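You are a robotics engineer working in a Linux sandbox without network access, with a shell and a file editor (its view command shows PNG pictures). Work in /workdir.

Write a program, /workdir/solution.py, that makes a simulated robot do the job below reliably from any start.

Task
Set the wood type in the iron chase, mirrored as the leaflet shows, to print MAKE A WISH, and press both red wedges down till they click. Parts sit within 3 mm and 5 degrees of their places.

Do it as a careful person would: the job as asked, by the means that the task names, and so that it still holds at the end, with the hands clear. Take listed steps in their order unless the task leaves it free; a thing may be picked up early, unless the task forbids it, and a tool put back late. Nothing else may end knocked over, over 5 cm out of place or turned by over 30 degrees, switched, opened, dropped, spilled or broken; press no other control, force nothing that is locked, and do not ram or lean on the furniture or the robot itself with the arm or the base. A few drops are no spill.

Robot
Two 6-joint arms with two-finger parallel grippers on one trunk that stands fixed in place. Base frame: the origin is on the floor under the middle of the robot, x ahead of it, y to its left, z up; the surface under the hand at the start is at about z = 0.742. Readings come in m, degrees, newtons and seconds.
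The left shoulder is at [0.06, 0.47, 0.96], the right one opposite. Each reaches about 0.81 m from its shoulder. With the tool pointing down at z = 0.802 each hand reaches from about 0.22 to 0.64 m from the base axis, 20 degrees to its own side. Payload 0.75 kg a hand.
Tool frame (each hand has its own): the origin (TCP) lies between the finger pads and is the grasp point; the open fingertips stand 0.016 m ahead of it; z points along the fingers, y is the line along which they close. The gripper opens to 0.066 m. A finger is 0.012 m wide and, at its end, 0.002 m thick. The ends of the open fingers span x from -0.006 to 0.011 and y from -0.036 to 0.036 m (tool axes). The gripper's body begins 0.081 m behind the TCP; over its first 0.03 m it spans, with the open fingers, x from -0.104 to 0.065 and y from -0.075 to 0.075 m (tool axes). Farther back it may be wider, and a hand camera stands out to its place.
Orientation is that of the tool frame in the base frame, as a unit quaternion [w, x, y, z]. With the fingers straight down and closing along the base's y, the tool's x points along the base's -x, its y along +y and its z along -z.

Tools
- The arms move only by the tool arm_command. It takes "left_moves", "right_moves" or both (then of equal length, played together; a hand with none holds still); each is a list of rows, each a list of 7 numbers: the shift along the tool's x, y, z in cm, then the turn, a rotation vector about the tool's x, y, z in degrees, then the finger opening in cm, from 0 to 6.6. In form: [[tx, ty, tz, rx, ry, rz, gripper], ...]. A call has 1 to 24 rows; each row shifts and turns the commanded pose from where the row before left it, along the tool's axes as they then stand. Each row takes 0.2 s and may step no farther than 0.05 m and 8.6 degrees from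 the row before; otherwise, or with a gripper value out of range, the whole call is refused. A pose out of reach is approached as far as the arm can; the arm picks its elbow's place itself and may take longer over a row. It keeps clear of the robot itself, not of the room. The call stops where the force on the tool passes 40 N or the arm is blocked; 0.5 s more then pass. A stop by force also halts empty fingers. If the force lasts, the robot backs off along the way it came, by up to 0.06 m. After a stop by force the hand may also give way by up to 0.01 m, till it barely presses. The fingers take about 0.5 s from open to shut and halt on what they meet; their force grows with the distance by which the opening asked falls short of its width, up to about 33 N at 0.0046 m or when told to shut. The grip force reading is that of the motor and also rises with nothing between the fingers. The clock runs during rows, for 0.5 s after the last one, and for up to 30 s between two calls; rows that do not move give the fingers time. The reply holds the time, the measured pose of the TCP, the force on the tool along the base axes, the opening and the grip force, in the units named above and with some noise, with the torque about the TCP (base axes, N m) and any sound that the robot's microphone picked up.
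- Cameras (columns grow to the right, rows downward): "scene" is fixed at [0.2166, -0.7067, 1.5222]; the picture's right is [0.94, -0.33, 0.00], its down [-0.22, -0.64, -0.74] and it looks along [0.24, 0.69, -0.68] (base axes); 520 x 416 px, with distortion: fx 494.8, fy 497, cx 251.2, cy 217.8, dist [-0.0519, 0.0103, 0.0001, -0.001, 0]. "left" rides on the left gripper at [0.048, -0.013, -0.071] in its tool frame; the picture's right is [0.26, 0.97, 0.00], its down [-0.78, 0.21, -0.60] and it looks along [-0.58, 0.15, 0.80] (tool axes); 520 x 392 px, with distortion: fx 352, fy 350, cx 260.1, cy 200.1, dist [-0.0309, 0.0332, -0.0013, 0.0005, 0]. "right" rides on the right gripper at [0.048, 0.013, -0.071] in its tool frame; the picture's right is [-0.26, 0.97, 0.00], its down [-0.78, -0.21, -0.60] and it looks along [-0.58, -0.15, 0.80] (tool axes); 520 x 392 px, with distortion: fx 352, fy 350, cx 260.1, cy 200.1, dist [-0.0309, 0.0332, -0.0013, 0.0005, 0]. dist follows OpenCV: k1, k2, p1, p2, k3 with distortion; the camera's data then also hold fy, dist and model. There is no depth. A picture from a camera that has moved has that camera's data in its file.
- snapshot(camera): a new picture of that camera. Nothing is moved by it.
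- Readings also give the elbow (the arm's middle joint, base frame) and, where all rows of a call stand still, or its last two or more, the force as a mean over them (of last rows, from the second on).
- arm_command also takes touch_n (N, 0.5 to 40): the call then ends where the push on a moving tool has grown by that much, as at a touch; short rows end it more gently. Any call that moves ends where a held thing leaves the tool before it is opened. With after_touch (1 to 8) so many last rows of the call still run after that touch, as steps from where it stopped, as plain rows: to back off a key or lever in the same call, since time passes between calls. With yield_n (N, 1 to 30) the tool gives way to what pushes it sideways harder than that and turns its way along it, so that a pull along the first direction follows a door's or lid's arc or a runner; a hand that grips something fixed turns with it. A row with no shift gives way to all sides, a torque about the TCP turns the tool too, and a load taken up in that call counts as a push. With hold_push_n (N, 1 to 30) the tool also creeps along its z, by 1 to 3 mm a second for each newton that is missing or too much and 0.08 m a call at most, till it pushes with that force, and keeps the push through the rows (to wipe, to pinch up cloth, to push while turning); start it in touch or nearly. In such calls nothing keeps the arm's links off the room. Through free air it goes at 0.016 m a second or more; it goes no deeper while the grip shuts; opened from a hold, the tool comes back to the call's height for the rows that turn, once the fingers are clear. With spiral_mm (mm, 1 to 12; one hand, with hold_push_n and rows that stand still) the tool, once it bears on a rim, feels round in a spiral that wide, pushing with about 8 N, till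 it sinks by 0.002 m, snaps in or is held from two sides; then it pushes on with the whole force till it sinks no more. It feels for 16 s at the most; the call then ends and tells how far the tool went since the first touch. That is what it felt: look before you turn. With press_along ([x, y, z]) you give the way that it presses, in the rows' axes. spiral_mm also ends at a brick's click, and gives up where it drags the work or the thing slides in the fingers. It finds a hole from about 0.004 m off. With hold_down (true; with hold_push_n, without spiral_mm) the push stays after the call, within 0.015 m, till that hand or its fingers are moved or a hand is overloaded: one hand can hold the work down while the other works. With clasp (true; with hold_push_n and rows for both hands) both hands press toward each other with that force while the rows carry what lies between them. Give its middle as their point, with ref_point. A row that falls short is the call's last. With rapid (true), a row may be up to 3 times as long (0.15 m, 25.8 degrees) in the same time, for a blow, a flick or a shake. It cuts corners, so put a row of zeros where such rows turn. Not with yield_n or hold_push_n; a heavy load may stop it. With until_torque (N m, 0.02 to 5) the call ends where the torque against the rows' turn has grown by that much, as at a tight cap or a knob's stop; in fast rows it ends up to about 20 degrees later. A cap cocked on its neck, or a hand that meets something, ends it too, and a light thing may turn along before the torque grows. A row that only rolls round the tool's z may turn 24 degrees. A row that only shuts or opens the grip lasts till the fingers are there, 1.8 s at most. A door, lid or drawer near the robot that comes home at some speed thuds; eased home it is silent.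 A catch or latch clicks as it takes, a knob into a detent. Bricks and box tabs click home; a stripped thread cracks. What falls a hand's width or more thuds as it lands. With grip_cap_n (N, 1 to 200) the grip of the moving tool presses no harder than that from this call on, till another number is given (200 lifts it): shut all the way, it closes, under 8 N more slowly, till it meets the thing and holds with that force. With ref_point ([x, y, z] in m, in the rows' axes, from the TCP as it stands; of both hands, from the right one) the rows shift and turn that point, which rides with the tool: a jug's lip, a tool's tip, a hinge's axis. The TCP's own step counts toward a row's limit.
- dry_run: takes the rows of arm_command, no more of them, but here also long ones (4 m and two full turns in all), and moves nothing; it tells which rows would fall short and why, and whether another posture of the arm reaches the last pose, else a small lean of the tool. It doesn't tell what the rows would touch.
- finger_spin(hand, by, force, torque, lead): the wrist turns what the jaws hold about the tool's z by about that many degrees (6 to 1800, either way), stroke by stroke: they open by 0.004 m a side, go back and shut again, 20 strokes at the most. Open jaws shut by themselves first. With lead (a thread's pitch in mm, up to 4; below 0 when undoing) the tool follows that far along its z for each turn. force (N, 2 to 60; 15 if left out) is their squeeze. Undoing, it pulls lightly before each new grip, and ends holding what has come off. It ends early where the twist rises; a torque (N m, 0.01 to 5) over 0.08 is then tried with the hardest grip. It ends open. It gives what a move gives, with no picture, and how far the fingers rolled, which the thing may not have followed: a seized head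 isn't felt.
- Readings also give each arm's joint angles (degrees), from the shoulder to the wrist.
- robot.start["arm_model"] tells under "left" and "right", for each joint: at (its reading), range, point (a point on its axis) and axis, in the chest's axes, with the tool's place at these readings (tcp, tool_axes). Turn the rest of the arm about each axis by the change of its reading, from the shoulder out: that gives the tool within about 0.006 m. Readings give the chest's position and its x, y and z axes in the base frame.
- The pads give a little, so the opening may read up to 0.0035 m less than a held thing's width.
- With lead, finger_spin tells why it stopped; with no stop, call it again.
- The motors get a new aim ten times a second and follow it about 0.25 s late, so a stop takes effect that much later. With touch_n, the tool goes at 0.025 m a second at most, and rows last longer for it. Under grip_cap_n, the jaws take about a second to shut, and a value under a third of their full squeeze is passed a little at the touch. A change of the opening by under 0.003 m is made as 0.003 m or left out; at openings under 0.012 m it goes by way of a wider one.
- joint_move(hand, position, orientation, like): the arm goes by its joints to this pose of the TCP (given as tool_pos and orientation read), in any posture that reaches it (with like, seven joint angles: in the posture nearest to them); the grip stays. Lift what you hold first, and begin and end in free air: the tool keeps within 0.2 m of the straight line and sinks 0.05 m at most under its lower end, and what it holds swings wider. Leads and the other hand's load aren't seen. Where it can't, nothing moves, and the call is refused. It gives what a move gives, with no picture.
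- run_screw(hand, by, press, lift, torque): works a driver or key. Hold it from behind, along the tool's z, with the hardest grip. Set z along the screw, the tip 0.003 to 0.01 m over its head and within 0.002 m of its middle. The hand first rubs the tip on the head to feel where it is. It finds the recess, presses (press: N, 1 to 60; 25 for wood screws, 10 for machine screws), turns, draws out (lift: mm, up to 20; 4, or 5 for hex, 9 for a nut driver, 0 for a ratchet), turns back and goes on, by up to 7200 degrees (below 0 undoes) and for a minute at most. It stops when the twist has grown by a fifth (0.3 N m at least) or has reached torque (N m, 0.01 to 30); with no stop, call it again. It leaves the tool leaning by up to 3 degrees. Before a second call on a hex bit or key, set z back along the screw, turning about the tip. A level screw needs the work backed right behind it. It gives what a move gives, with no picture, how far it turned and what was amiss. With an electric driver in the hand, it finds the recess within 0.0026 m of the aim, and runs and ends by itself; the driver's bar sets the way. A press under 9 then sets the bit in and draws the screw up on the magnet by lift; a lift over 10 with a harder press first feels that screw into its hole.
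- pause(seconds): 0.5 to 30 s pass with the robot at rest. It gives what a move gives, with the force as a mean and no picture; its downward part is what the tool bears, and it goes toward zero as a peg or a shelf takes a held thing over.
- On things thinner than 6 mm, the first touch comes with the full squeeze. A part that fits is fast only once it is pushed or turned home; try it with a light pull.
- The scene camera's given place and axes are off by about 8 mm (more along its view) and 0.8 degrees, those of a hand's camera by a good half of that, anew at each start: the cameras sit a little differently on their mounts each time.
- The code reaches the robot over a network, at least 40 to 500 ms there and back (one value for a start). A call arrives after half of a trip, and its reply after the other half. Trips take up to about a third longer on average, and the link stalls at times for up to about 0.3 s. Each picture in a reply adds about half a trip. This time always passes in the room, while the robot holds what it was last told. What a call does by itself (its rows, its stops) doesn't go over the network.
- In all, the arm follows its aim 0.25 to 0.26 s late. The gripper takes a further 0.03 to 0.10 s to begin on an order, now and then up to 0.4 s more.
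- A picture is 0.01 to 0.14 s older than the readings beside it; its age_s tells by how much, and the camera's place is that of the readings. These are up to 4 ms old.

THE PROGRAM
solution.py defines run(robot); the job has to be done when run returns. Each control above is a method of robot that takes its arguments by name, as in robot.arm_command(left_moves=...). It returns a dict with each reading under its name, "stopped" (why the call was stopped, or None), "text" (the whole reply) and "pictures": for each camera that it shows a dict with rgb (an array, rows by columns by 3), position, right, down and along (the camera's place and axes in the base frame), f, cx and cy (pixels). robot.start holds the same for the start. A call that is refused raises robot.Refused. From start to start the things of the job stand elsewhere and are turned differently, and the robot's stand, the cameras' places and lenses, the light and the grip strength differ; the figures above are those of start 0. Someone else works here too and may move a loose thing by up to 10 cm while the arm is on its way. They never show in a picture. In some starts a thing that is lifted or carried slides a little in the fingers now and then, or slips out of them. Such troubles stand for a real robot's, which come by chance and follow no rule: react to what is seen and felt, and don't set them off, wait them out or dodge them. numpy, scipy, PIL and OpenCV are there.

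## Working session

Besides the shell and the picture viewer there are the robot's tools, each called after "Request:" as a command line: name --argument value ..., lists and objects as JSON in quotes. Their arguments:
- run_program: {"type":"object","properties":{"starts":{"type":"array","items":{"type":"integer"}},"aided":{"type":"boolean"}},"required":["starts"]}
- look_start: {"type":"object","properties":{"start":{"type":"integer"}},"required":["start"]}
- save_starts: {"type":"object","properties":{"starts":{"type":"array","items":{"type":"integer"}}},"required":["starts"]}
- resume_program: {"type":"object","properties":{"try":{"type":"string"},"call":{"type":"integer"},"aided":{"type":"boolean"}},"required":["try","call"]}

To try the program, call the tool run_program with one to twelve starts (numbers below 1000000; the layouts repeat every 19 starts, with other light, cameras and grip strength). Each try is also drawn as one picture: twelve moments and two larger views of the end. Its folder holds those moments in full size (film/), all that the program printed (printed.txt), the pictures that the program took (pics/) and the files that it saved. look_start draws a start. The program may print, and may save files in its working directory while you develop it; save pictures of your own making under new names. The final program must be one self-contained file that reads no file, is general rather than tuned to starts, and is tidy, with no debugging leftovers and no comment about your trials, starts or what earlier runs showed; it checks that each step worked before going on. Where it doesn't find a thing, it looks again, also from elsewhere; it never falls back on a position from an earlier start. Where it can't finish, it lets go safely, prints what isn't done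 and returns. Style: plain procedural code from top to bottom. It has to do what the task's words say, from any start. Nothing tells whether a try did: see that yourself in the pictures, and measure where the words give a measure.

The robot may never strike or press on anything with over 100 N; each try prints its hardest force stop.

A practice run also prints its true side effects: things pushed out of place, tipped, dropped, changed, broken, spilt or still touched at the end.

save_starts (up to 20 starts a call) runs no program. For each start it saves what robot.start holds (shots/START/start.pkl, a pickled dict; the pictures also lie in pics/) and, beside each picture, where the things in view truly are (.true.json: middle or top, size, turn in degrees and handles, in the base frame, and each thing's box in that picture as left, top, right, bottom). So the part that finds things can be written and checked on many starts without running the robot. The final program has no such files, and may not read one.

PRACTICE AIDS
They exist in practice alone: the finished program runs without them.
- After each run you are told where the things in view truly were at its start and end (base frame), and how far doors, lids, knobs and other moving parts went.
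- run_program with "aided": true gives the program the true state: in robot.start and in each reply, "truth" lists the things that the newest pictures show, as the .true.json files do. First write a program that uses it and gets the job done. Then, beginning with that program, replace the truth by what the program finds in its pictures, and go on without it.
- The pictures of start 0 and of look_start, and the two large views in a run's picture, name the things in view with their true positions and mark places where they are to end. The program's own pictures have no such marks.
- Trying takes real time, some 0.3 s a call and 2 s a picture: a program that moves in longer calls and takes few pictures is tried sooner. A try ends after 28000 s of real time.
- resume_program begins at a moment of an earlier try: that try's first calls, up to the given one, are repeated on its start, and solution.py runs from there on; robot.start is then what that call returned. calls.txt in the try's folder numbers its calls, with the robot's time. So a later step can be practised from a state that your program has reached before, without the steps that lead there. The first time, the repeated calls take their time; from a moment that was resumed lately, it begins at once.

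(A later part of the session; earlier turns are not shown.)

```bash
cd /workdir && cat src/10_geometry.py src/20_arms.py; cat ed.py dev.py fault.py again.py
```

```text
import functools
import re

import cv2
import numpy as np
from scipy.spatial.transform import Rotation

MM = 0.001
MAT = 0.742                     # height of the cutting mat
UP = np.array([0.0, 0.0, 1.0])
DOWN = np.diag([-1.0, 1.0, -1.0, 1.0])


class Trouble(Exception):
    """A step did not work out."""


# ---------------------------------------------------------------- poses

def shift(x, y, z):
    pose = np.eye(4)
    pose[:3, 3] = x, y, z
    return pose


def turn(axis, degrees):
    """Turns about x, y or z; degrees may be an array."""
    angle = np.radians(degrees)
    i, j = {'x': (1, 2), 'y': (2, 0), 'z': (0, 1)}[axis]
    pose = np.tile(np.eye(4), np.shape(angle) + (1, 1))
    pose[..., i, i] = pose[..., j, j] = np.cos(angle)
    pose[..., j, i] = np.sin(angle)
    pose[..., i, j] = -np.sin(angle)
    return pose


def inverse(pose):
    out = np.array(pose)
    out[..., :3, :3] = np.swapaxes(pose[..., :3, :3], -1, -2)
    out[..., :3, 3] = -np.einsum('...ij,...j->...i', out[..., :3, :3], pose[..., :3, 3])
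    return out


def apply(pose, points):
    return points @ np.swapaxes(pose[..., :3, :3], -1, -2) + pose[..., None, :3, 3]


def twist(v):
    """The pose with shift v[:3] and rotation vector v[3:]."""
    pose = shift(*v[:3])
    pose[:3, :3] = cv2.Rodrigues(np.array(v[3:], float))[0]
    return pose


def nudge(pose, v):
    """Shifts a pose by v[:3] and turns it about its own origin by v[3:], along the outer axes."""
    out = twist(v)
    out[:3, :3] = out[:3, :3] @ pose[:3, :3]
    out[:3, 3] += pose[:3, 3]
    return out


def change(start, end):
    """The nudge that takes start to end."""
    spin = Rotation.from_matrix(end[:3, :3] @ start[:3, :3].T).as_rotvec()
    return np.r_[end[:3, 3] - start[:3, 3], spin]


def apart(a, b):
    """Distance and angle (degrees) between two poses."""
    v = change(a, b)
    return np.linalg.norm(v[:3]), np.degrees(np.linalg.norm(v[3:]))


def lifted(pose, height):
    return shift(0, 0, height) @ pose


def heading(pose):
    return np.degrees(np.arctan2(pose[1, 0], pose[0, 0]))


def hand_pose(position, yaw, pitch=0.0, roll=0.0):
    """Fingers down; a positive pitch raises the camera."""
    return shift(*position) @ turn('z', yaw) @ DOWN @ turn('y', pitch) @ turn('x', roll)


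def spread(metres, degrees):
    return np.r_[np.ones(3) * metres, np.radians(np.ones(3) * degrees)]


# ---------------------------------------------------------------- arm model

# Joints: waist, shoulder (from upright), elbow (from straight), forearm roll, wrist pitch, wrist roll.
JOINT_LOW = np.array([-170.0, -20.0, 17.0, -100.0, 14.0, -168.0])
JOINT_HIGH = np.array([170.0, 77.0, 150.0, 100.0, 121.0, 168.0])
# A joint rests short of its aim (degrees): it sags and rubs with the hand's lever about it (per m).
SAG = np.array([0, 2.28, 1.54, 0, 2.2, 0])
FRICTION = np.array([0.13, 0, 0, 0.18, 0.17, 0.18])
LOAD_FRICTION = np.array([0, 1.57, 1.34, 0, 0, 0])
MOTORS = [0, 1, 3, 4, 5, 6]                                 # their places in the readings
OPEN = 0.066
FINGERTIP = 0.016                                           # ahead of the TCP


def forward(arm, q):
    upper, fore, hand = arm['links']
    return (shift(*arm['shoulder']) @ turn('z', q[0]) @ turn('y', q[1]) @ shift(0, 0, upper)
            @ turn('y', q[2]) @ shift(0, 0, fore) @ turn('z', q[3]) @ turn('y', q[4])
            @ turn('z', q[5]) @ shift(0, 0, hand))


def backward(arm, pose):
    """Joint angles for one or many tool poses; the elbow is straight where a pose is too far."""
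    upper, fore, hand = arm['links']
    wrist = pose[..., :3, 3] - hand * pose[..., :3, 2] - arm['shoulder']
    out = np.hypot(wrist[..., 0], wrist[..., 1])
    bend = np.arccos(np.clip((out ** 2 + wrist[..., 2] ** 2 - upper ** 2 - fore ** 2) / (2 * upper * fore), -1, 1))
    lean = np.arctan2(out, wrist[..., 2]) - np.arctan2(fore * np.sin(bend), upper + fore * np.cos(bend))
    waist = np.arctan2(wrist[..., 1], wrist[..., 0])
    r = turn('y', -np.degrees(lean + bend)) @ turn('z', -np.degrees(waist)) @ pose
    return np.degrees(np.stack([waist, lean, bend, np.arctan2(r[..., 1, 2], r[..., 0, 2]),
                                np.arccos(np.clip(r[..., 2, 2], -1, 1)),
                                np.arctan2(r[..., 2, 1], -r[..., 2, 0])], -1))


def tool_at(arm, q):
    """Where the tool truly is at these joint readings."""
    return arm['base'] @ forward(arm, q + arm['offsets'])


def joints_for(arm, pose):
    return backward(arm, inverse(arm['base']) @ pose) - arm['offsets']


def margin(arm, pose):
    """Degrees left to the nearest joint limit; below zero the pose is out of reach."""
    q = joints_for(arm, pose)
    return np.minimum(q - JOINT_LOW, JOINT_HIGH - q).min(-1)


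def read_pose(reply, side):
    w, x, y, z = reply[side + '_orientation']
    pose = shift(*reply[side + '_tool_pos'])
    pose[:3, :3] = Rotation.from_quat([x, y, z, w]).as_matrix()
    return pose


def frame(axes, position):
    pose = shift(*position)
    u, _, v = np.linalg.svd(np.transpose(axes))
    pose[:3, :3] = u @ v
    return pose


def camera_reading(picture):
    return frame([picture['right'], picture['down'], picture['along']], picture['position'])


def joint_axes(arm, q):
    """The six joints' axes, and the tool's motion for a turn of each (per radian)."""
    pose = forward(arm, q)
    motion = np.transpose([change(pose, forward(arm, q + 1e-3 * e)) for e in np.eye(6)]) / np.radians(1e-3)
    return motion[3:].T, motion


def make_arm(robot, side):
    model = robot.start['arm_model'][side]
    chest = np.array(robot.start['chest position'])
    points = np.array([model['point'][1], model['point'][3], model['point'][5], model['tcp']]) + chest
    start = frame(model['tool_axes'], points[3])
    arm = {'robot': robot, 'side': side, 'shoulder': points[0],
           'links': np.linalg.norm(np.diff(points, axis=0), axis=1), 'base': np.eye(4), 'offsets': np.zeros(6),
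           'given mount': inverse(start) @ camera_reading(robot.start['pictures'][side]),
           'sightings': [], 'tours': 0, 'avoid': [], 'drift': np.zeros(3),
           'aim': None, 'opening': OPEN, 'width': OPEN, 'load': None, 'push': 0.0, 'clicks': 0}
    arm['mount'] = arm['given mount']
    arm['q'] = backward(arm, start)
    arm['signs'] = np.sign((joint_axes(arm, arm['q'])[0] * np.array(model['axis'])[MOTORS]).sum(1))
    arm['zeros'] = arm['q'] - arm['signs'] * np.array(model['at'])[MOTORS]
    return arm


# ---------------------------------------------------------------- moving

def tool(arm):
    return tool_at(arm, arm['q'])


def take_reading(arm, reply):
    """Merges the rounded joint angles with the finer reading of the tool's place."""
    q = arm['signs'] * np.array(reply[arm['side'] + '_joint angles'])[MOTORS] + arm['zeros']
    weights = 1 / spread(0.07 * MM, 0.07)
    system = np.r_[joint_axes(arm, q)[1] * weights[:, None], np.eye(6) / np.radians(0.035)]
    misfit = np.r_[change(forward(arm, q), read_pose(reply, arm['side'])) * weights, np.zeros(6)]
    arm['q'] = q + np.degrees(np.linalg.lstsq(system, misfit, rcond=None)[0])
    arm['width'] = reply[arm['side'] + '_gripper_width']
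    arm['push'] = reply[arm['side'] + '_force'][2]
    arm['clicks'] += len(re.findall('heard.*(snap|click)', reply['text']))


def aim_for(arm, q, ways=0):
    """The aim that brings the joints to rest at q when they come these ways (-1, 0 or 1)."""
    axes, motion = joint_axes(arm, q)
    lever = motion[2] - np.cross(axes, 0.12 * forward(arm, q)[:3, 2])[:, 2]
    return q + SAG * lever + ways * (FRICTION + LOAD_FRICTION * np.abs(lever))


def command(arm, name, **arguments):
    """Gives a command and takes its readings. A stop or a refusal is a trouble."""
    try:
        reply = getattr(arm['robot'], name)(**arguments)
    except arm['robot'].Refused as refusal:
        arm['aim'] = None
        raise Trouble(f'the robot refused a move: {refusal}')
    take_reading(arm, reply)
    if reply['stopped'] or 'out of reach' in reply['text']:
        arm['aim'] = None
        raise Trouble(f"the {arm['side']} arm stopped: {reply['stopped'] or 'out of reach'}")


def renew_aim(arm):
    """Rows are relative, so after a stop the robot is first given a pose that is known."""
    aim = forward(arm, aim_for(arm, arm['q']))
    orientation = np.roll(Rotation.from_matrix(aim[:3, :3]).as_quat(), 1)
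    command(arm, 'joint_move', hand=arm['side'], position=aim[:3, 3].tolist(), orientation=orientation.tolist())
    arm['aim'] = aim


def play_rows(arm, rows):
    """Plays rows of shifts and turns with the present opening."""
    for first in range(0, len(rows), 24):
        moves = [[*map(float, row), arm['opening'] * 100] for row in rows[first:first + 24]]
        command(arm, 'arm_command', **{arm['side'] + '_moves': moves})


def send(arm, aims, still=1):
    """Plays a list of joint aims."""
    if arm['aim'] is None:
        renew_aim(arm)
    rows = []
    for q in aims:
        goal = shift(*arm['drift']) @ forward(arm, q)
        distance, angle = apart(arm['aim'], goal)
        pieces = int(max(distance / 0.049, angle / 8.5)) + 1
        step = change(arm['aim'], goal) / pieces
        for _ in range(pieces):
            axes = arm['aim'][:3, :3]
            rows.append([*(step[:3] @ axes * 100), *np.degrees(step[3:] @ axes)])
            arm['aim'] = nudge(arm['aim'], step)
    play_rows(arm, rows + [np.zeros(6)] * still)


def joint_path(arm, goals, pace):
    """Joint angles, one set a row, along straight lines through the goals."""
    fine, lengths, q0 = [arm['q']], [0.0], arm['q']
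    for goal in goals:
        q1 = joints_for(arm, goal)
        p0, p1 = tool_at(arm, q0)[:3, 3], goal[:3, 3]
        count = int(max(np.linalg.norm(p1 - p0) / 0.02, np.abs(q1 - q0).max() / 6)) + 2
        for t in np.arange(1, count + 1) / count:
            pose = tool_at(arm, q0 + t * (q1 - q0))
            pose[:3, 3] = p0 + t * (p1 - p0)
            q = joints_for(arm, pose)
            q[2] = max(q[2], JOINT_LOW[2] - 5)
            q[5] = (q[5] - fine[-1][5] + 180) % 360 - 180 + fine[-1][5]
            distance, angle = apart(forward(arm, fine[-1]), forward(arm, q))
            lengths.append(lengths[-1] + max(distance / pace, angle / 8.0) + 1e-6)
            fine.append(q)
        q0 = q1
    total = lengths[-1]
    speeds = np.ones(int(np.ceil(total)) + (total > 0.6))
    speeds[[0, -1]] = 0.5
    marks = np.cumsum(speeds) / speeds.sum() * total
    return np.transpose([np.interp(marks, lengths, column) for column in np.transpose(fine)])


def move(arm, *goals, pace=0.04, still=1, learn=0.15):
    """Moves through the goals, aiming each joint ahead by its lag. In free air it learns from the miss."""
    reached, ways, aims = arm['q'].copy(), np.zeros(6), []
    for q in joint_path(arm, goals, pace):
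        moving = np.abs(q - reached) > 0.04
        ways[moving] = np.sign(q - reached)[moving]
        reached[moving] = q[moving]
        aims.append(aim_for(arm, q, ways))
    try:
        send(arm, aims, still)
    except Trouble:
        arm['avoid'].append(goals[-1])
        raise
    arm['drift'] += still * learn * np.clip(change(tool(arm), goals[-1])[:3], -2.5 * MM, 2.5 * MM)


def settle(arm, goal, tolerance, tries=3):
    """Corrects until the tool is within the tolerance (x, y, z) of the goal, or nearly."""
    for _ in range(tries):
        miss = change(tool(arm), goal)
        note('    settle', miss[:3] * 1000, np.degrees(miss[3:]))
        if np.linalg.norm(miss[:3] / tolerance) < 1 and np.linalg.norm(miss[3:]) < np.radians(0.8):
            break
        move(arm, nudge(goal, 0.15 * np.clip(miss, -0.003, 0.003)), learn=0.25)
    if apart(tool(arm), goal)[0] > 5 * MM:
        arm['avoid'].append(goal)
        raise Trouble(f"the {arm['side']} hand does not get to its place")


def bear_down(arm, force):
    """From a touch, pushes straight down in steps until a click or this force: each joint is aimed by its lever."""
    start, clicks = tool(arm), arm['clicks']
    aim = backward(arm, shift(*-arm['drift']) @ arm['aim'])
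    step = -0.33 * SAG * joint_axes(arm, arm['q'])[1][2]        # about 3 N
    for count in range(1, 17):
        send(arm, [aim + count * step], still=3)
        note('  pressed', count, arm['push'], change(start, tool(arm))[:3] * 1000)
        if arm['clicks'] > clicks or arm['push'] > force or apart(start, tool(arm))[0] > 10 * MM:
            break
    move(arm, tool(arm), still=0, learn=0)


def set_opening(arm, opening):
    arm['opening'] = float(np.clip(opening, 0, OPEN))
    play_rows(arm, [np.zeros(6)] * 2)
def sub(f,a,b,n=1):
    f=_f(f);s=open(f).read();assert a in s,(f,a);open(f,'w').write(s.replace(a,b) if n==0 else s.replace(a,b,n))
def between(f,a,b,new):
    f=_f(f);s=open(f).read();i=s.index(a);j=s.index(b,i) if b else len(s);open(f,'w').write(s[:i]+new+s[j:])
def _f(f):
    import glob
    return glob.glob(f'/workdir/src/{f}_*.py')[0] if isinstance(f,int) else f

# ---- development recorder
import pickle as _pickle, time as _time, traceback as _tb, copy as _copy
np.set_printoptions(precision=1,suppress=True,linewidth=170,legacy='1.25')
REC={'calls':[],'notes':[]}
_log=open('log.txt','w');_S={}
def note(*a):
    print(f"[{len(REC['calls'])}]",*a,file=_log,flush=True)
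def _snap():
    sc=_S['scene'];return _copy.deepcopy({**sc,'arms':{s:{k:v for k,v in a.items() if k not in('robot','sightings')} for s,a in sc['arms'].items()}})
def keep(tag,x):
    if tag=='scene': _S['scene']=x;return
    REC['notes'].append((len(REC['calls']),tag,x))
    if tag=='view' and 'scene' in _S: REC['notes'].append((len(REC['calls']),'scene',_snap()))
def _strip(r):
    r=dict(r)
    if 'pictures' in r: r['pictures']={c:{k:v for k,v in p.items() if k!='rgb'} for c,p in r['pictures'].items()}
    return r
class _Rec:
    def __init__(s,r): s._r=r;s.start=r.start;s.Refused=r.Refused;REC['start']=_strip(r.start)
    def __getattr__(s,n):
        def f(**k):
            try: r=getattr(s._r,n)(**k)
            except s._r.Refused as e:
                note('REFUSED',n,e);raise
            REC['calls'].append((n,k,_strip(r)))
            ex=[l for l in r['text'].split('\n') if not l.startswith(('left_','right_','t:','chest','left joints','right joints','taken'))]
            ex=[l for l in ex if not l.startswith('stops so far')]
            if r['stopped'] or ex: note('   >>',n,r['stopped'],ex)
            return r
        return f
_run=run
def run(robot):
    t=_time.time();c=_time.process_time()
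    try: _run(_Rec(robot))
    except Exception:
        note(_tb.format_exc());raise
    finally:
        note('real',round(_time.time()-t),'cpu',round(_time.process_time()-c))
        if 'scene' in _S: REC['notes'].append((len(REC['calls']),'scene',_snap()))
        _pickle.dump(REC,open('rec.pkl','wb'))

# ---- development only: imitates a slip by opening the fingers during a carry
_play=play_rows;_F={'n':0}
def play_rows(arm,rows):
    if 'rng' not in _F: _F['rng']=np.random.default_rng(7+int(abs(arm['robot'].start['left_tool_pos'][0]*1e4+arm['robot'].start['right_tool_pos'][1]*1e6)))
    moving=sum(np.abs(r).sum()>0 for r in rows)
    if arm['load'] and arm['opening']==0 and moving>=2 and _F['n']<4 and arm['aim'] is not None:
        k=int(_F['rng'].integers(1,moving));w=min(arm['width']+0.012,0.066)
        z=np.interp(min(k+2,moving),[0,moving],[tool(arm)[2,3],arm['aim'][2,3]-0.008])
        if z>MAT+0.057 and _F['rng'].random()<0.06:
            _F['n']+=1
            note('TROUBLE INJECTED',arm['load']['kind'],tool(arm)[:3,3]*1000)
            moves=[[*map(float,r),0.0 if i<k else w*100] for i,r in enumerate(rows[:k+2])][:24]
            command(arm,'arm_command',**{arm['side']+'_moves':moves})
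            command(arm,'arm_command',**{arm['side']+'_moves':[[0]*7]*3})
            arm['aim']=None
            raise Trouble('slip')
    _play(arm,rows)

# ---- development only: the first surveys fail, and one part is forgotten
_locate=locate;_G={'n':0}
def locate(views,kind):
    if kind=='chase':
        _G['n']+=1
        if _G['n']<3: raise Trouble('the chase is not to be seen')
    return _locate(views,kind)
_fill=fill_up_to
def fill_up_to(scene,last):
    if last in (2,12): scene['loose']=[p for p in scene['loose'] if p['kind']!=SLOTS[last][0]]
    _fill(scene,last)
```

```bash
cd /workdir && cat src/60_planning.py src/40_shapes.py
```

```text
# ---------------------------------------------------------------- room to move

CELL = 2 * MM
MAP_CORNER, MAP_CELLS = np.array([-0.1, -0.9]), (550, 900)
CLUTTER = MAT + 0.068                       # assumed height of whatever lies beyond the work place
CRUISE = MAT + 0.027                        # longer ways allow for a part that has been moved unseen
STAND = np.array([(x, y, 0.843) for x in (-0.1, 0.191) for y in (-0.6, 0.6)])      # the plate under the arms
TIP = np.array([2.5 * MM, 0, FINGERTIP])    # the middle between the fingertips, in the tool's axes


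def height_map(scene, without=None):
    """How high things stand, seen from above, each with a small border."""
    heights = np.full(MAP_CELLS, CLUTTER, np.float32)

    def paint(points, height):
        hull = cv2.convexHull(np.round((points[:, :2] - MAP_CORNER)[:, ::-1] / CELL * 16).astype(np.int32))
        cv2.fillConvexPoly(heights, hull, float(height), shift=4)

    work = np.r_[corners('chase', scene['chase']), corners('tray', scene['tray'])]
    paint(np.array([(x, y) for x in (MAP_CORNER[0], work[:, 0].max() + 0.04)
                    for y in (work[:, 1].min() - 0.08, work[:, 1].max() + 0.08)]), MAT)
    for part in scene['loose']:
        paint(corners(part['kind'], part['pose'], 0.035), MAT)
    for arm in scene['arms'].values():
        paint(apply(arm['base'], STAND), STAND[0, 2])
    for kind in ('chase', 'tray'):
        paint(corners(kind, scene[kind], MM), MAT + SIZES[kind][2])
    paint(corners('tray', scene['tray'], -9 * MM), MAT + TRAY_FLOOR)
    for middle in ROWS:
        floor = np.array([(x, y, 0) for x in (-1, 1) for y in (-1, 1)]) * (CHANNEL / 2 - 3 * MM) + [0, middle, 0]
        paint(apply(scene['chase'], floor), MAT + SIZES['chase'][2] - CHANNEL[2])
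    parts = [(corners(part['kind'], part['pose'], 1.5 * MM), part) for part in scene['loose'] + scene['set']]
    for points, part in sorted(parts, key=lambda pair: pair[0][:, 2].max()):
        if part is not without:
            paint(points, points[:, 2].max())
    return heights


def height_at(heights, points):
    cells = np.round((points[..., :2] - MAP_CORNER) / CELL).astype(int)
    return heights[np.clip(cells[..., 0], 0, MAP_CELLS[0] - 1), np.clip(cells[..., 1], 0, MAP_CELLS[1] - 1)]


def room_under(heights, poses, opening):
    """How far the hand could still sink from these poses; its body counts 7 mm early."""
    depths = np.array([0, 5, 10, 16, 24, 34, 45, 56]) * MM
    fingers = np.concatenate([finger_points(opening, sign, depths) for sign in (-1, 1)])
    outline = (-0.104, -0.115), (-0.104, -0.081), (0.034, -0.038), (0.05, -0.06), (0.065, -0.081), (0.065, -0.115)
    body = np.array([(x, y, z) for x, z in outline
                     for y in np.linspace(-1, 1, 11) * (0.075 if z < -0.08 else opening / 2 + 0.03)])
    points = apply(poses, np.r_[fingers, body])
    spare = points[..., 2] - height_at(heights, points)
    return np.minimum(spare[..., :len(fingers)].min(-1), spare[..., len(fingers):].min(-1) - 7 * MM)


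def height_for(heights, poses, opening, load):
    """How much higher these poses must be to clear everything, with the load's points (tool axes)."""
    spare = room_under(heights, poses, opening).min()
    if load is not None:
        points = apply(poses, load)
        spare = min(spare, (points[..., 2] - height_at(heights, points)).min())
    return 12 * MM - spare


def travel(scene, arm, goal):
    """Goes up, across and down to the goal, as low as is safe."""
    heights = cv2.dilate(height_map(scene), np.ones((9, 9)))
    start, load = tool(arm), None
    if arm['load']:
        ticks = np.stack(np.meshgrid(*[(-0.5, 0, 0.5)] * 3), -1).reshape(-1, 3)
        load = apply(arm['load']['pose'], ticks * SIZES[arm['load']['kind']])
    if np.linalg.norm(goal[:2, 3] - start[:2, 3]) > 0.05:
        heights = np.maximum(heights, CRUISE)
    ends = np.array([lifted(pose, max(0, height_for(heights, pose, arm['opening'], load))) for pose in (start, goal)])
    for _ in range(4):
        path = np.array([tool_at(arm, q) for q in joint_path(arm, ends, 0.012)])
        across = path[np.argmin(np.linalg.norm(path[:, :3, 3] - ends[0, :3, 3], axis=1)):]
        lack = height_for(heights, across, arm['opening'], load)
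        if lack < 4 * MM:
            break
        ends[:, 2, 3] = np.maximum(ends[:, 2, 3], ends[:, 2, 3].min() + lack + 3 * MM)
    if ends[0, 2, 3] - start[2, 3] > 3 * MM:
        move(arm, ends[0], pace=0.02, still=0)
    move(arm, ends[1], pace=0.04 if load is None else 0.03)
    if ends[1, 2, 3] > goal[2, 3]:
        move(arm, goal, pace=0.015)


# ---------------------------------------------------------------- choosing grasps

NEVER = 1e3
HANDOVER = np.array([0.32, 0.02])           # where both hands reach best


def slot_pose(scene, slot):
    return scene['chase'] @ SLOTS[slot][1]


def grasp_at(point, yaw, pitch):
    """The tool's pose in a part's axes, with the fingertips on both sides of the point."""
    return hand_pose(point, yaw, pitch) @ shift(*-TIP)


def setting_grasps(kind):
    """Grasps near the top that leave the fingers clear of the rim and of the last block."""
    width, _, height = SIZES[kind]
    point = (0, 0, height / 2 - 9 * MM) if kind == 'wedge' else (min(0, width / 2 - 9 * MM), 0, height / 2 - 8.5 * MM)
    return np.array([grasp_at(point, yaw, lean * sign) for yaw, sign in ((180, 1), (0, -1))
                     for lean in range(0, 36, 5)])


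MOVING_GRASPS = np.array([rest @ grasp_at((0, 0, 0), yaw, pitch) for rest, yaws in
                          ((UPRIGHT, (0, 90, 180, 270)), (turn('x', 90), (0, 180)))
                          for yaw in yaws for pitch in range(-180, 180, 10)])


def gripped_width(kind, grasp):
    return np.abs(grasp[..., :3, 1]) @ SIZES[kind]


def count_like(poses, others, distance):
    """For each pose, how many of the others lie within this distance and about 20 degrees of it."""
    return sum((np.linalg.norm(poses[..., :3, 3] - other[:3, 3], axis=-1) < distance)
               & (np.einsum('...ij,ij', poses[..., :3, :3], other[:3, :3]) > 2.85) for other in others)


def grasp_costs(arm, heights, kind, places, grasps, plays):
    """What each grasp costs at each place (NEVER where it cannot be), and how wide to open for it."""
    poses = places[:, None] @ grasps
    widths = np.broadcast_to(gripped_width(kind, grasps), poses.shape[:2])
    costs, openings = np.full(widths.shape, NEVER), widths + plays[0]
    lean = np.degrees(np.arccos(np.clip(-poses[..., 2, 2], -1, 1)))
    usable = (lean < 53) & (np.abs(poses[..., 2, 1]) < 0.6)
    spare = np.zeros(widths.shape)
    spare[usable] = np.minimum(margin(arm, poses[usable]), margin(arm, lifted(poses[usable], 0.04)) + 3)
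    awkward = (lean / 50) ** 2 + np.clip(-poses[..., 2, 0], 0, 1) + 3 * np.abs(poses[..., 2, 1])
    for width in np.unique(widths.round(3)):
        for rank, play in enumerate(plays):
            chosen = (spare > 0) & (np.abs(widths - width) < 0.6 * MM) & (costs == NEVER)
            chosen[chosen] = room_under(heights, poses[chosen], width + play) > 1.5 * MM
            costs[chosen] = rank * 0.6 + awkward[chosen] + 4 / (spare[chosen] + 2)
            openings[chosen] = width + play
    return costs + 2 * count_like(poses, arm['avoid'], 0.07), openings


def free_spots(scene, heights, near):
    """Level places with room around them where a part can change hands, the nearest first."""
    x, y = np.meshgrid(np.arange(-0.17, 0.06, 0.02), np.arange(-0.44, 0.02, 0.02))
    spots = np.c_[x.ravel(), y.ravel(), np.zeros(x.size)] + scene['chase'][:3, 3]
    spots[:, 2] = ground_under(scene, spots)
    around = np.array([(x, y, 0) for x in np.arange(-6, 7) for y in np.arange(-6, 7) if np.hypot(x, y) < 6.5]) * 6 * MM
    steps = np.abs(height_at(heights, spots[:, None] + around) - spots[:, 2:])
    spots = spots[steps.max(1) < MM]
    chosen = []
    for spot in spots[np.argsort(np.linalg.norm(spots[:, :2] - near, axis=1))]:
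        if all(np.linalg.norm(spot - other) > 0.045 for other in chosen):
            chosen.append(spot)
    return chosen[:10]


def resting_places(scene, heights, kind, rests, near):
    return np.array([shift(*spot + UP * half_height(kind, rest)) @ turn('z', yaw) @ rest
                     for spot in free_spots(scene, heights, near)
                     for rest in rests for yaw in range(0, 360, 30)]).reshape(-1, 4, 4)


def as_gripped(pose, higher, skew):
    """Where the fingers are aimed: higher than a part that is hemmed in, or askew, so that they turn it."""
    return nudge(pose, [0, 0, higher, 0, 0, np.radians(skew)])


def plan(scene, part, slot, higher, skew):
    """The first move on the cheapest way of a part to its slot."""
    kind, left, heights = part['kind'], scene['arms']['left'], height_map(scene, without=part)
    start = as_gripped(part['pose'], higher, skew)
    plays = np.array([14, 8]) * MM + abs(skew) * 0.35 * MM
    upright = start[2, 2] > 0.9 or (kind == 'spacer' and start[2, 2] < -0.9)
    places = np.r_[start[None], resting_places(scene, heights, kind, RESTS[:1] if upright else RESTS, HANDOVER)]
    direct = setting_grasps(kind)
    at_slot = grasp_costs(left, np.where(heights < CLUTTER - MM, MAT, heights), kind, slot[None], direct, plays)[0][0]
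    direct = np.concatenate([twin @ direct for twin in twins(kind)])
    setting, set_openings = grasp_costs(left, heights, kind, places, direct, plays)
    setting += np.tile(at_slot, len(twins(kind))) + distances(places, slot)[:, None]
    arms = list(scene['arms'].values())
    moving, openings = (np.concatenate(x, 1) for x in
                        zip(*(grasp_costs(arm, heights, kind, places, MOVING_GRASPS, plays) for arm in arms)))
    stopover = 0.5 * (np.abs(places[:, 2, 2]) < 0.9) + distances(places, start)
    stopover += 3 * count_like(places, [stop @ twin for stop in scene['stops'] for twin in twins(kind)], 0.03)
    remaining = setting.min(1)
    for _ in range(3):
        onward = moving[1:] + (remaining + stopover)[1:, None]
        via = moving + onward.min(0, initial=NEVER) + 2
        remaining = np.minimum(remaining, via.min(1))
    step = {'part': part, 'cost': remaining[0], 'slack': (higher, skew), 'final': setting[0].min() <= via[0].min()}
    if step['final'] or remaining[0] >= NEVER:
        k = np.argmin(setting[0])
        return dict(step, arm=left, grasp=direct[k], opening=set_openings[0, k], twin=twins(kind)[k // len(at_slot)])
    k = np.argmin(via[0])
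    return dict(step, arm=arms[k // len(MOVING_GRASPS)], grasp=MOVING_GRASPS[k % len(MOVING_GRASPS)],
                opening=openings[0, k], to=places[1 + np.argmin(onward[:, k])])


def best_step(scene, kind, slot):
    """The next move that brings a part of this kind nearer to the slot, or None."""
    parts = [part for part in scene['loose'] if part['kind'] == kind]
    for higher, skews in ((0, [0]), (0, [-20, 20]), (3, [0]), (0, [-35, 35]), (3, [-20, 20]), (5.5, [0])):
        steps = [plan(scene, part, slot, higher * MM, skew) for part in parts for skew in skews]
        steps = [step for step in steps if step['cost'] < NEVER]
        if steps:
            return min(steps, key=lambda step: step['cost'])
    return None


def distances(places, pose):
    return 2 * np.linalg.norm(places[:, :2, 3] - pose[:2, 3], axis=1)


# ---------------------------------------------------------------- shapes (mm)

def mirrored(half):
    return half + [(-x, y) for x, y in half[::-1] if x]


def doubled(half):
    return half + [(-x, -y) for x, y in half]


def ring(radii, middle):
    angles = np.arange(len(radii)) * 2 * np.pi / len(radii)
    return list(zip(-np.sin(angles) * radii, np.cos(angles) * radii + middle))


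def rectangle(x, y, middle=0.0):
    return [(x / 2, middle - y / 2), (x / 2, middle + y / 2), (-x / 2, middle + y / 2), (-x / 2, middle - y / 2)]


# Outlines run counter-clockwise, holes clockwise.
GLYPHS = {
    'M': [mirrored([(3, -15), (8.6, 2.8), (8.6, -15), (14.5, -15), (14.5, 15), (6.5, 15), (0, -5.5)])],
    'A': [mirrored([(4, -10), (5.6, -15), (11.5, -15), (3, 15)]), [(-2.7, -5), (0, 4.9), (2.7, -5)]],
    'K': [[(11, -15), (11, 15), (5, 15), (5, 0.7), (-4.1, 15), (-11, 15), (-2.9, 2), (-11, -15), (-4.3, -15),
           (1.4, -3.5), (5, -5.4), (5, -15)]],
    'E': [[(9, -15), (9, 15), (-9, 15), (-9, 9.5), (3, 9.5), (3, 3), (-5.1, 3), (-5.1, -2.4), (3, -2.4),
           (3, -9.5), (-9, -9.5), (-9, -15)]],
    'star': [ring(np.array([16.2, 6.7] * 5), -1.3)],
    'W': [mirrored([(0, 3.4), (4.1, -15), (10, -15), (16.5, 15), (10.5, 15), (6.7, -2.3), (2.7, 15)])],
    'I': [rectangle(6, 30)],
    'S': [doubled([(-4.6, 5.9), (-3.2, 8.8), (0, 9.3), (2.5, 8.8), (3.1, 6.2), (-8.8, -3.8), (-9.9, -7.8),
                   (-7.6, -11.7), (-3.5, -14.2), (0, -14.8), (3.9, -14.3), (7.4, -12.5), (9.5, -8.4)])],
    'H': [doubled([(4.5, -2.7), (4.5, -15), (10.5, -15), (10.5, 15), (4.5, 15), (4.5, 2.7)])],
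    '!': [mirrored([(1.9, -5.4), (3.6, 15)]), ring(np.full(10, 3.6), -11.4)],
}
WIDTHS = {'M': 33, 'A': 27, 'K': 26, 'E': 22, 'spacer': 13, 'star': 36, 'W': 37, 'I': 12, 'S': 24, 'H': 25, '!': 14}
SIZES = {kind: np.array([width, 34, 21]) * MM for kind, width in WIDTHS.items()}
SIZES.update(wedge=np.array([16, 33, 30]) * MM, chase=np.array([193.4, 120, 16]) * MM,
             tray=np.array([330, 210, 16]) * MM)
RELIEF = 2 * MM
TRAY_FLOOR = 10 * MM
WEDGE_PROFILE = mirrored([(5, -15), (8, -5), (8, 15)])
STRIPE = rectangle(180, 3.2, -58.4)
LIGHT, TINT, CREASE = range(3)              # an edge is a drop in lightness, in tint, or any change of lightness


ROWS = {0.0285: ('M', 'A', 'K', 'E', 'spacer', 'A', 'wedge'), -0.0285: ('star', 'W', 'I', 'S', 'H', '!', 'wedge')}
ROW_END = 0.0823                            # from the chase's middle to a channel's end
CHANNEL = np.array([164.8, 34.6, 12]) * MM


def slot_in_chase(middle, index):
    """What goes to this place of a row, and its pose in the chase's axes."""
    kinds = ROWS[middle]
    width, _, height = SIZES[kinds[index]]
    along = ROW_END - sum(SIZES[kind][0] for kind in kinds[:index]) - width / 2
    return kinds[index], shift(along, middle, SIZES['chase'][2] / 2 - CHANNEL[2] + height / 2)


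SLOTS = [slot_in_chase(middle, index) for middle in ROWS for index in range(6)]
SLOTS += [slot_in_chase(middle, 6) for middle in ROWS]
TYPE_SLOTS, WEDGE_SLOTS = range(12), range(12, 14)


def row_of(slot):
    return SLOTS[slot][1][1, 3]


def sides(outline, height):
    """Start, end and outward normal of each side of an outline."""
    starts = np.c_[np.array(outline) * MM, np.full(len(outline), height)]
    ends = np.roll(starts, -1, 0)
    normals = np.cross(ends - starts, UP)
    return zip(starts, ends, normals / np.linalg.norm(normals, axis=1)[:, None])


def edge(start, end, darker, first, second, layer):
    """Points along an edge. It shows where both first and second face the camera."""
    length = np.linalg.norm(end - start)
    count = int(length / (1.5 * MM + length / 100)) + 1
    points = start + np.outer((np.arange(count) + 0.5) / count, end - start)
    return np.c_[points, np.tile(np.r_[darker, first, second, layer], (count, 1))]


def creases(outline, height):
    """The edges of a convex prism, once for each of the two faces that meet there."""
    walls, lift = list(sides(outline, -height / 2)), UP * height
    for (start, end, normal), before in zip(walls, walls[-1:] + walls):
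        for a, b, one, other in ((start, end, normal, -UP), (start + lift, end + lift, normal, UP),
                                 (start, start + lift, normal, before[2])):
            for face, neighbour in ((one, other), (other, one)):
                out = neighbour - face * (neighbour @ face)
                yield a, b, out / np.linalg.norm(out), face, neighbour


def turned(edges, pose):
    rows = np.array(edges)
    rows[:, :12] = (rows[:, :12].reshape(-1, 3) @ pose[:3, :3].T).reshape(-1, 12)
    return rows


def placed(edges, pose):
    rows = turned(edges, pose)
    rows[:, :3] += pose[:3, 3]
    return rows


@functools.cache
def letter_edges(kind):
    """The raised letter's outline: its foot on the near side, its top on the far side."""
    face, rows = SIZES[kind][2] / 2, []
    for outline in GLYPHS[kind]:
        rows += [edge(a, b, -out, UP, out, LIGHT) for a, b, out in sides(outline, face)]
        rows += [edge(a, b, -out, UP, -out, LIGHT) for a, b, out in sides(outline, face + RELIEF)]
    return np.concatenate(rows)


@functools.cache
def edges_of(kind, up):
    """The edges that show on a thing whose axis `up` points upward. A tuple of slots is the chase with their type."""
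    if isinstance(kind, tuple):
        return np.concatenate([edges_of('chase', up)] + [placed(edges_of(SLOTS[slot][0], up), SLOTS[slot][1])
                                                         for slot in kind if SLOTS[slot][0] in GLYPHS])
    if kind == 'wedge top':
        rows = edges_of('wedge', up)
        return rows[rows[:, 2] > SIZES['wedge'][2] / 2 - MM]
    x, y, z = SIZES[kind]
    if kind == 'wedge':
        body, up = list(creases(WEDGE_PROFILE, y)), up @ turn('x', 90)[:3, :3]
        rows = [edge(a, b, out, face, -other, TINT) for a, b, out, face, other in body]
        rows += [edge(a, b, out, face, other, CREASE) for a, b, out, face, other in body if (face - other) @ up > 0.6]
        return turned(np.concatenate(rows), turn('x', 90))
    body = creases(rectangle(x / MM, y / MM), z)
    if kind in WIDTHS:
        rows = [edge(a, b, out, face, face, LIGHT) for a, b, out, face, _ in body if face @ up > 0.9]
    else:
        rows = [edge(a, b, out, face, -other, TINT) for a, b, out, face, other in body]
    if kind in GLYPHS and up[2] > 0.9:
        rows.append(letter_edges(kind))
    if kind == 'chase':
        rows += [edge(a, b, out, UP, UP, LIGHT) for a, b, out in sides(STRIPE, z / 2)]
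    return np.concatenate(rows)


def top_axis(pose):
    """Which of a thing's own axes points upward."""
    k = np.argmax(np.abs(pose[2, :3]))
    return tuple(np.eye(3)[k] * np.sign(pose[2, k]))


def twins(kind):
    """The turns after which a thing looks the same."""
    axes = 'zxy' if kind == 'spacer' else 'z' if kind in ('H', 'I', 'S', 'wedge', 'tray') else ''
    return [np.eye(4)] + [turn(axis, 180) for axis in axes]


def finger_points(opening, sign, depths):
    """Corners of a finger's cross-sections, so far behind its tip, in the tool's axes."""
    return np.array([(x, sign * (opening / 2 + y), FINGERTIP - d) for d in depths
                     for x in (-2.5 * MM - 0.16 * d, 7.5 * MM + 0.25 * d) for y in (0, 1.5 * MM + 0.37 * d)])
```

```bash
cd /workdir && ls runs | tail -50 | tr '\n' ' '; echo; grep -l "pop" runs/*/log.txt runs/*/*/log.txt 2>/dev/null; for f in $(grep -l "pop" runs/*/log.txt 2>/dev/null); do echo == $f; grep -n -B12 -A8 "pop" $f | cut -c1-200; done
```

```text
012_start37 012_start39 013_start1 013_start2 013_start30 013_start33 013_start35 013_start36 014_start2 014_start3 014_start30 014_start4 014_start5 014_start6 015_start12 015_start13 015_start30 015_start7 015_start8 015_start9 016_start100 016_start101 016_start102 016_start103 016_start104 016_start105 016_start106 016_start107 016_start108 016_start109 016_start110 016_start111 017_start107 017_start109 017_start110 017_start17 018_start112 018_start113 018_start114 018_start115 018_start116 018_start117 018_start118 018_start119 018_start120 018_start121 018_start122 018_start123 019_start116 019_start118 
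runs/019_start116/log.txt
runs/019_start118/log.txt
== runs/019_start116/log.txt
339-[516]     settle [0.6 0.1 0.1] [ 0.2 -0.1 -0.1]
340-[517]   down [0.  0.1 0.2] spare 1.0 3.6 aside 0.0
341-[520]     chase 0.48 0.83 [0. 0. 0.]
342-[520]   in slot wedge 0.79 [-1.2 -0.4  2.1  0.1 -0.4  0.5]
343-[522]     settle [ 0.3 -0.6  1.1] [-0.1 -0.2 -0.1]
344-[524]   pressed 1 7.4 [-0.1 -0.1 -0.4]
345-[525]   pressed 2 11.4 [-0.2  0.1 -0.5]
346-[526]   pressed 3 15.3 [ 0.2  0.2 -0.8]
347-[527]   pressed 4 17.2 [ 0.2  0.2 -1. ]
348-[528]   pressed 5 20.0 [ 0.4  0.4 -1.2]
349-[529]    >> arm_command None ['heard: snap']
350-[529]   pressed 6 23.2 [ 0.4  0.4 -2. ]
351:[530]    >> arm_command None ['heard: pop']
352-[531]    >> arm_command None ['heard: snap']
353-[539]     chase 0.46 2.81 [-0.1  0.7 -0.1]
354-[539]   in slot M 0.43 [ 0.2 -0.1  0.5  0.2 -1.1 -0. ]
355-[539]   in slot A 0.61 [-0.   0.   0.4  0.3  0.4  0.1]
356-[539]   in slot K 0.57 [-0.2  0.3  0.3  0.1  1.   0.2]
357-[539]   in slot E 0.52 [ 0.1 -0.   0.3  0.3 -0.5 -0.1]
358-[539]   in slot spacer 0.38 [ 0.3 -0.3  0.2  0.3  0.8 -0.8]
359-[539]   in slot A 0.63 [-0.2 -0.1  0.2  0.2  0.1  0.1]
== runs/019_start118/log.txt
343-[628]     chase 0.52 0.34 [ 0.2 -0.2  0.1]
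344-[629]     settle [-1.2 -0.1 -0.8] [-0.1  0.3 -0.2]
345-[630]     settle [ 0.1 -0.4  0.5] [-0.2 -0.1 -0.1]
346-[631]   down [-0.8  0.8  1.1] spare 1.0 2.9 aside -0.2
347-[634]     chase 0.42 0.84 [-0.2  0.5 -0.2]
348-[634]   in slot wedge 0.68 [-3.  -1.1  4.3  0.5  0.7 -1.1]
349-[636]     settle [-0.4  0.2  0.6] [-0.1 -0.1  0.4]
350-[638]   pressed 1 5.0 [-1.1  0.1 -2. ]
351-[639]   pressed 2 9.1 [-1.1 -0.  -2.1]
352-[640]   pressed 3 13.6 [-1.1 -0.1 -2.4]
353-[641]    >> arm_command None ['heard: snap']
354-[641]   pressed 4 16.8 [-1.   0.6 -3.2]
355:[642]    >> arm_command None ['heard: pop']
356-[643]    >> arm_command None ['heard: snap']
357-[651]     chase 0.44 2.46 [ 0.3  0.7 -0.2]
358-[651]   in slot M 0.41 [ 0.1 -0.   0.3  0.  -0.4 -0.1]
359-[651]   in slot A 0.59 [ 0.   0.2  0.1  0.1  0.3 -0. ]
360-[651]   in slot K 0.58 [ 0.   0.2 -0.1  0.1  0.2 -0. ]
361-[651]   in slot E 0.51 [ 0.   0.1 -0.1  0.2  0.  -0.1]
362-[651]   in slot spacer 0.34 [ 0.4 -0.5  0.1  0.3  0.4 -0.7]
363-[651]   in slot A 0.61 [-0.3  0.1 -0.2  0.2  0.4 -0. ]
```

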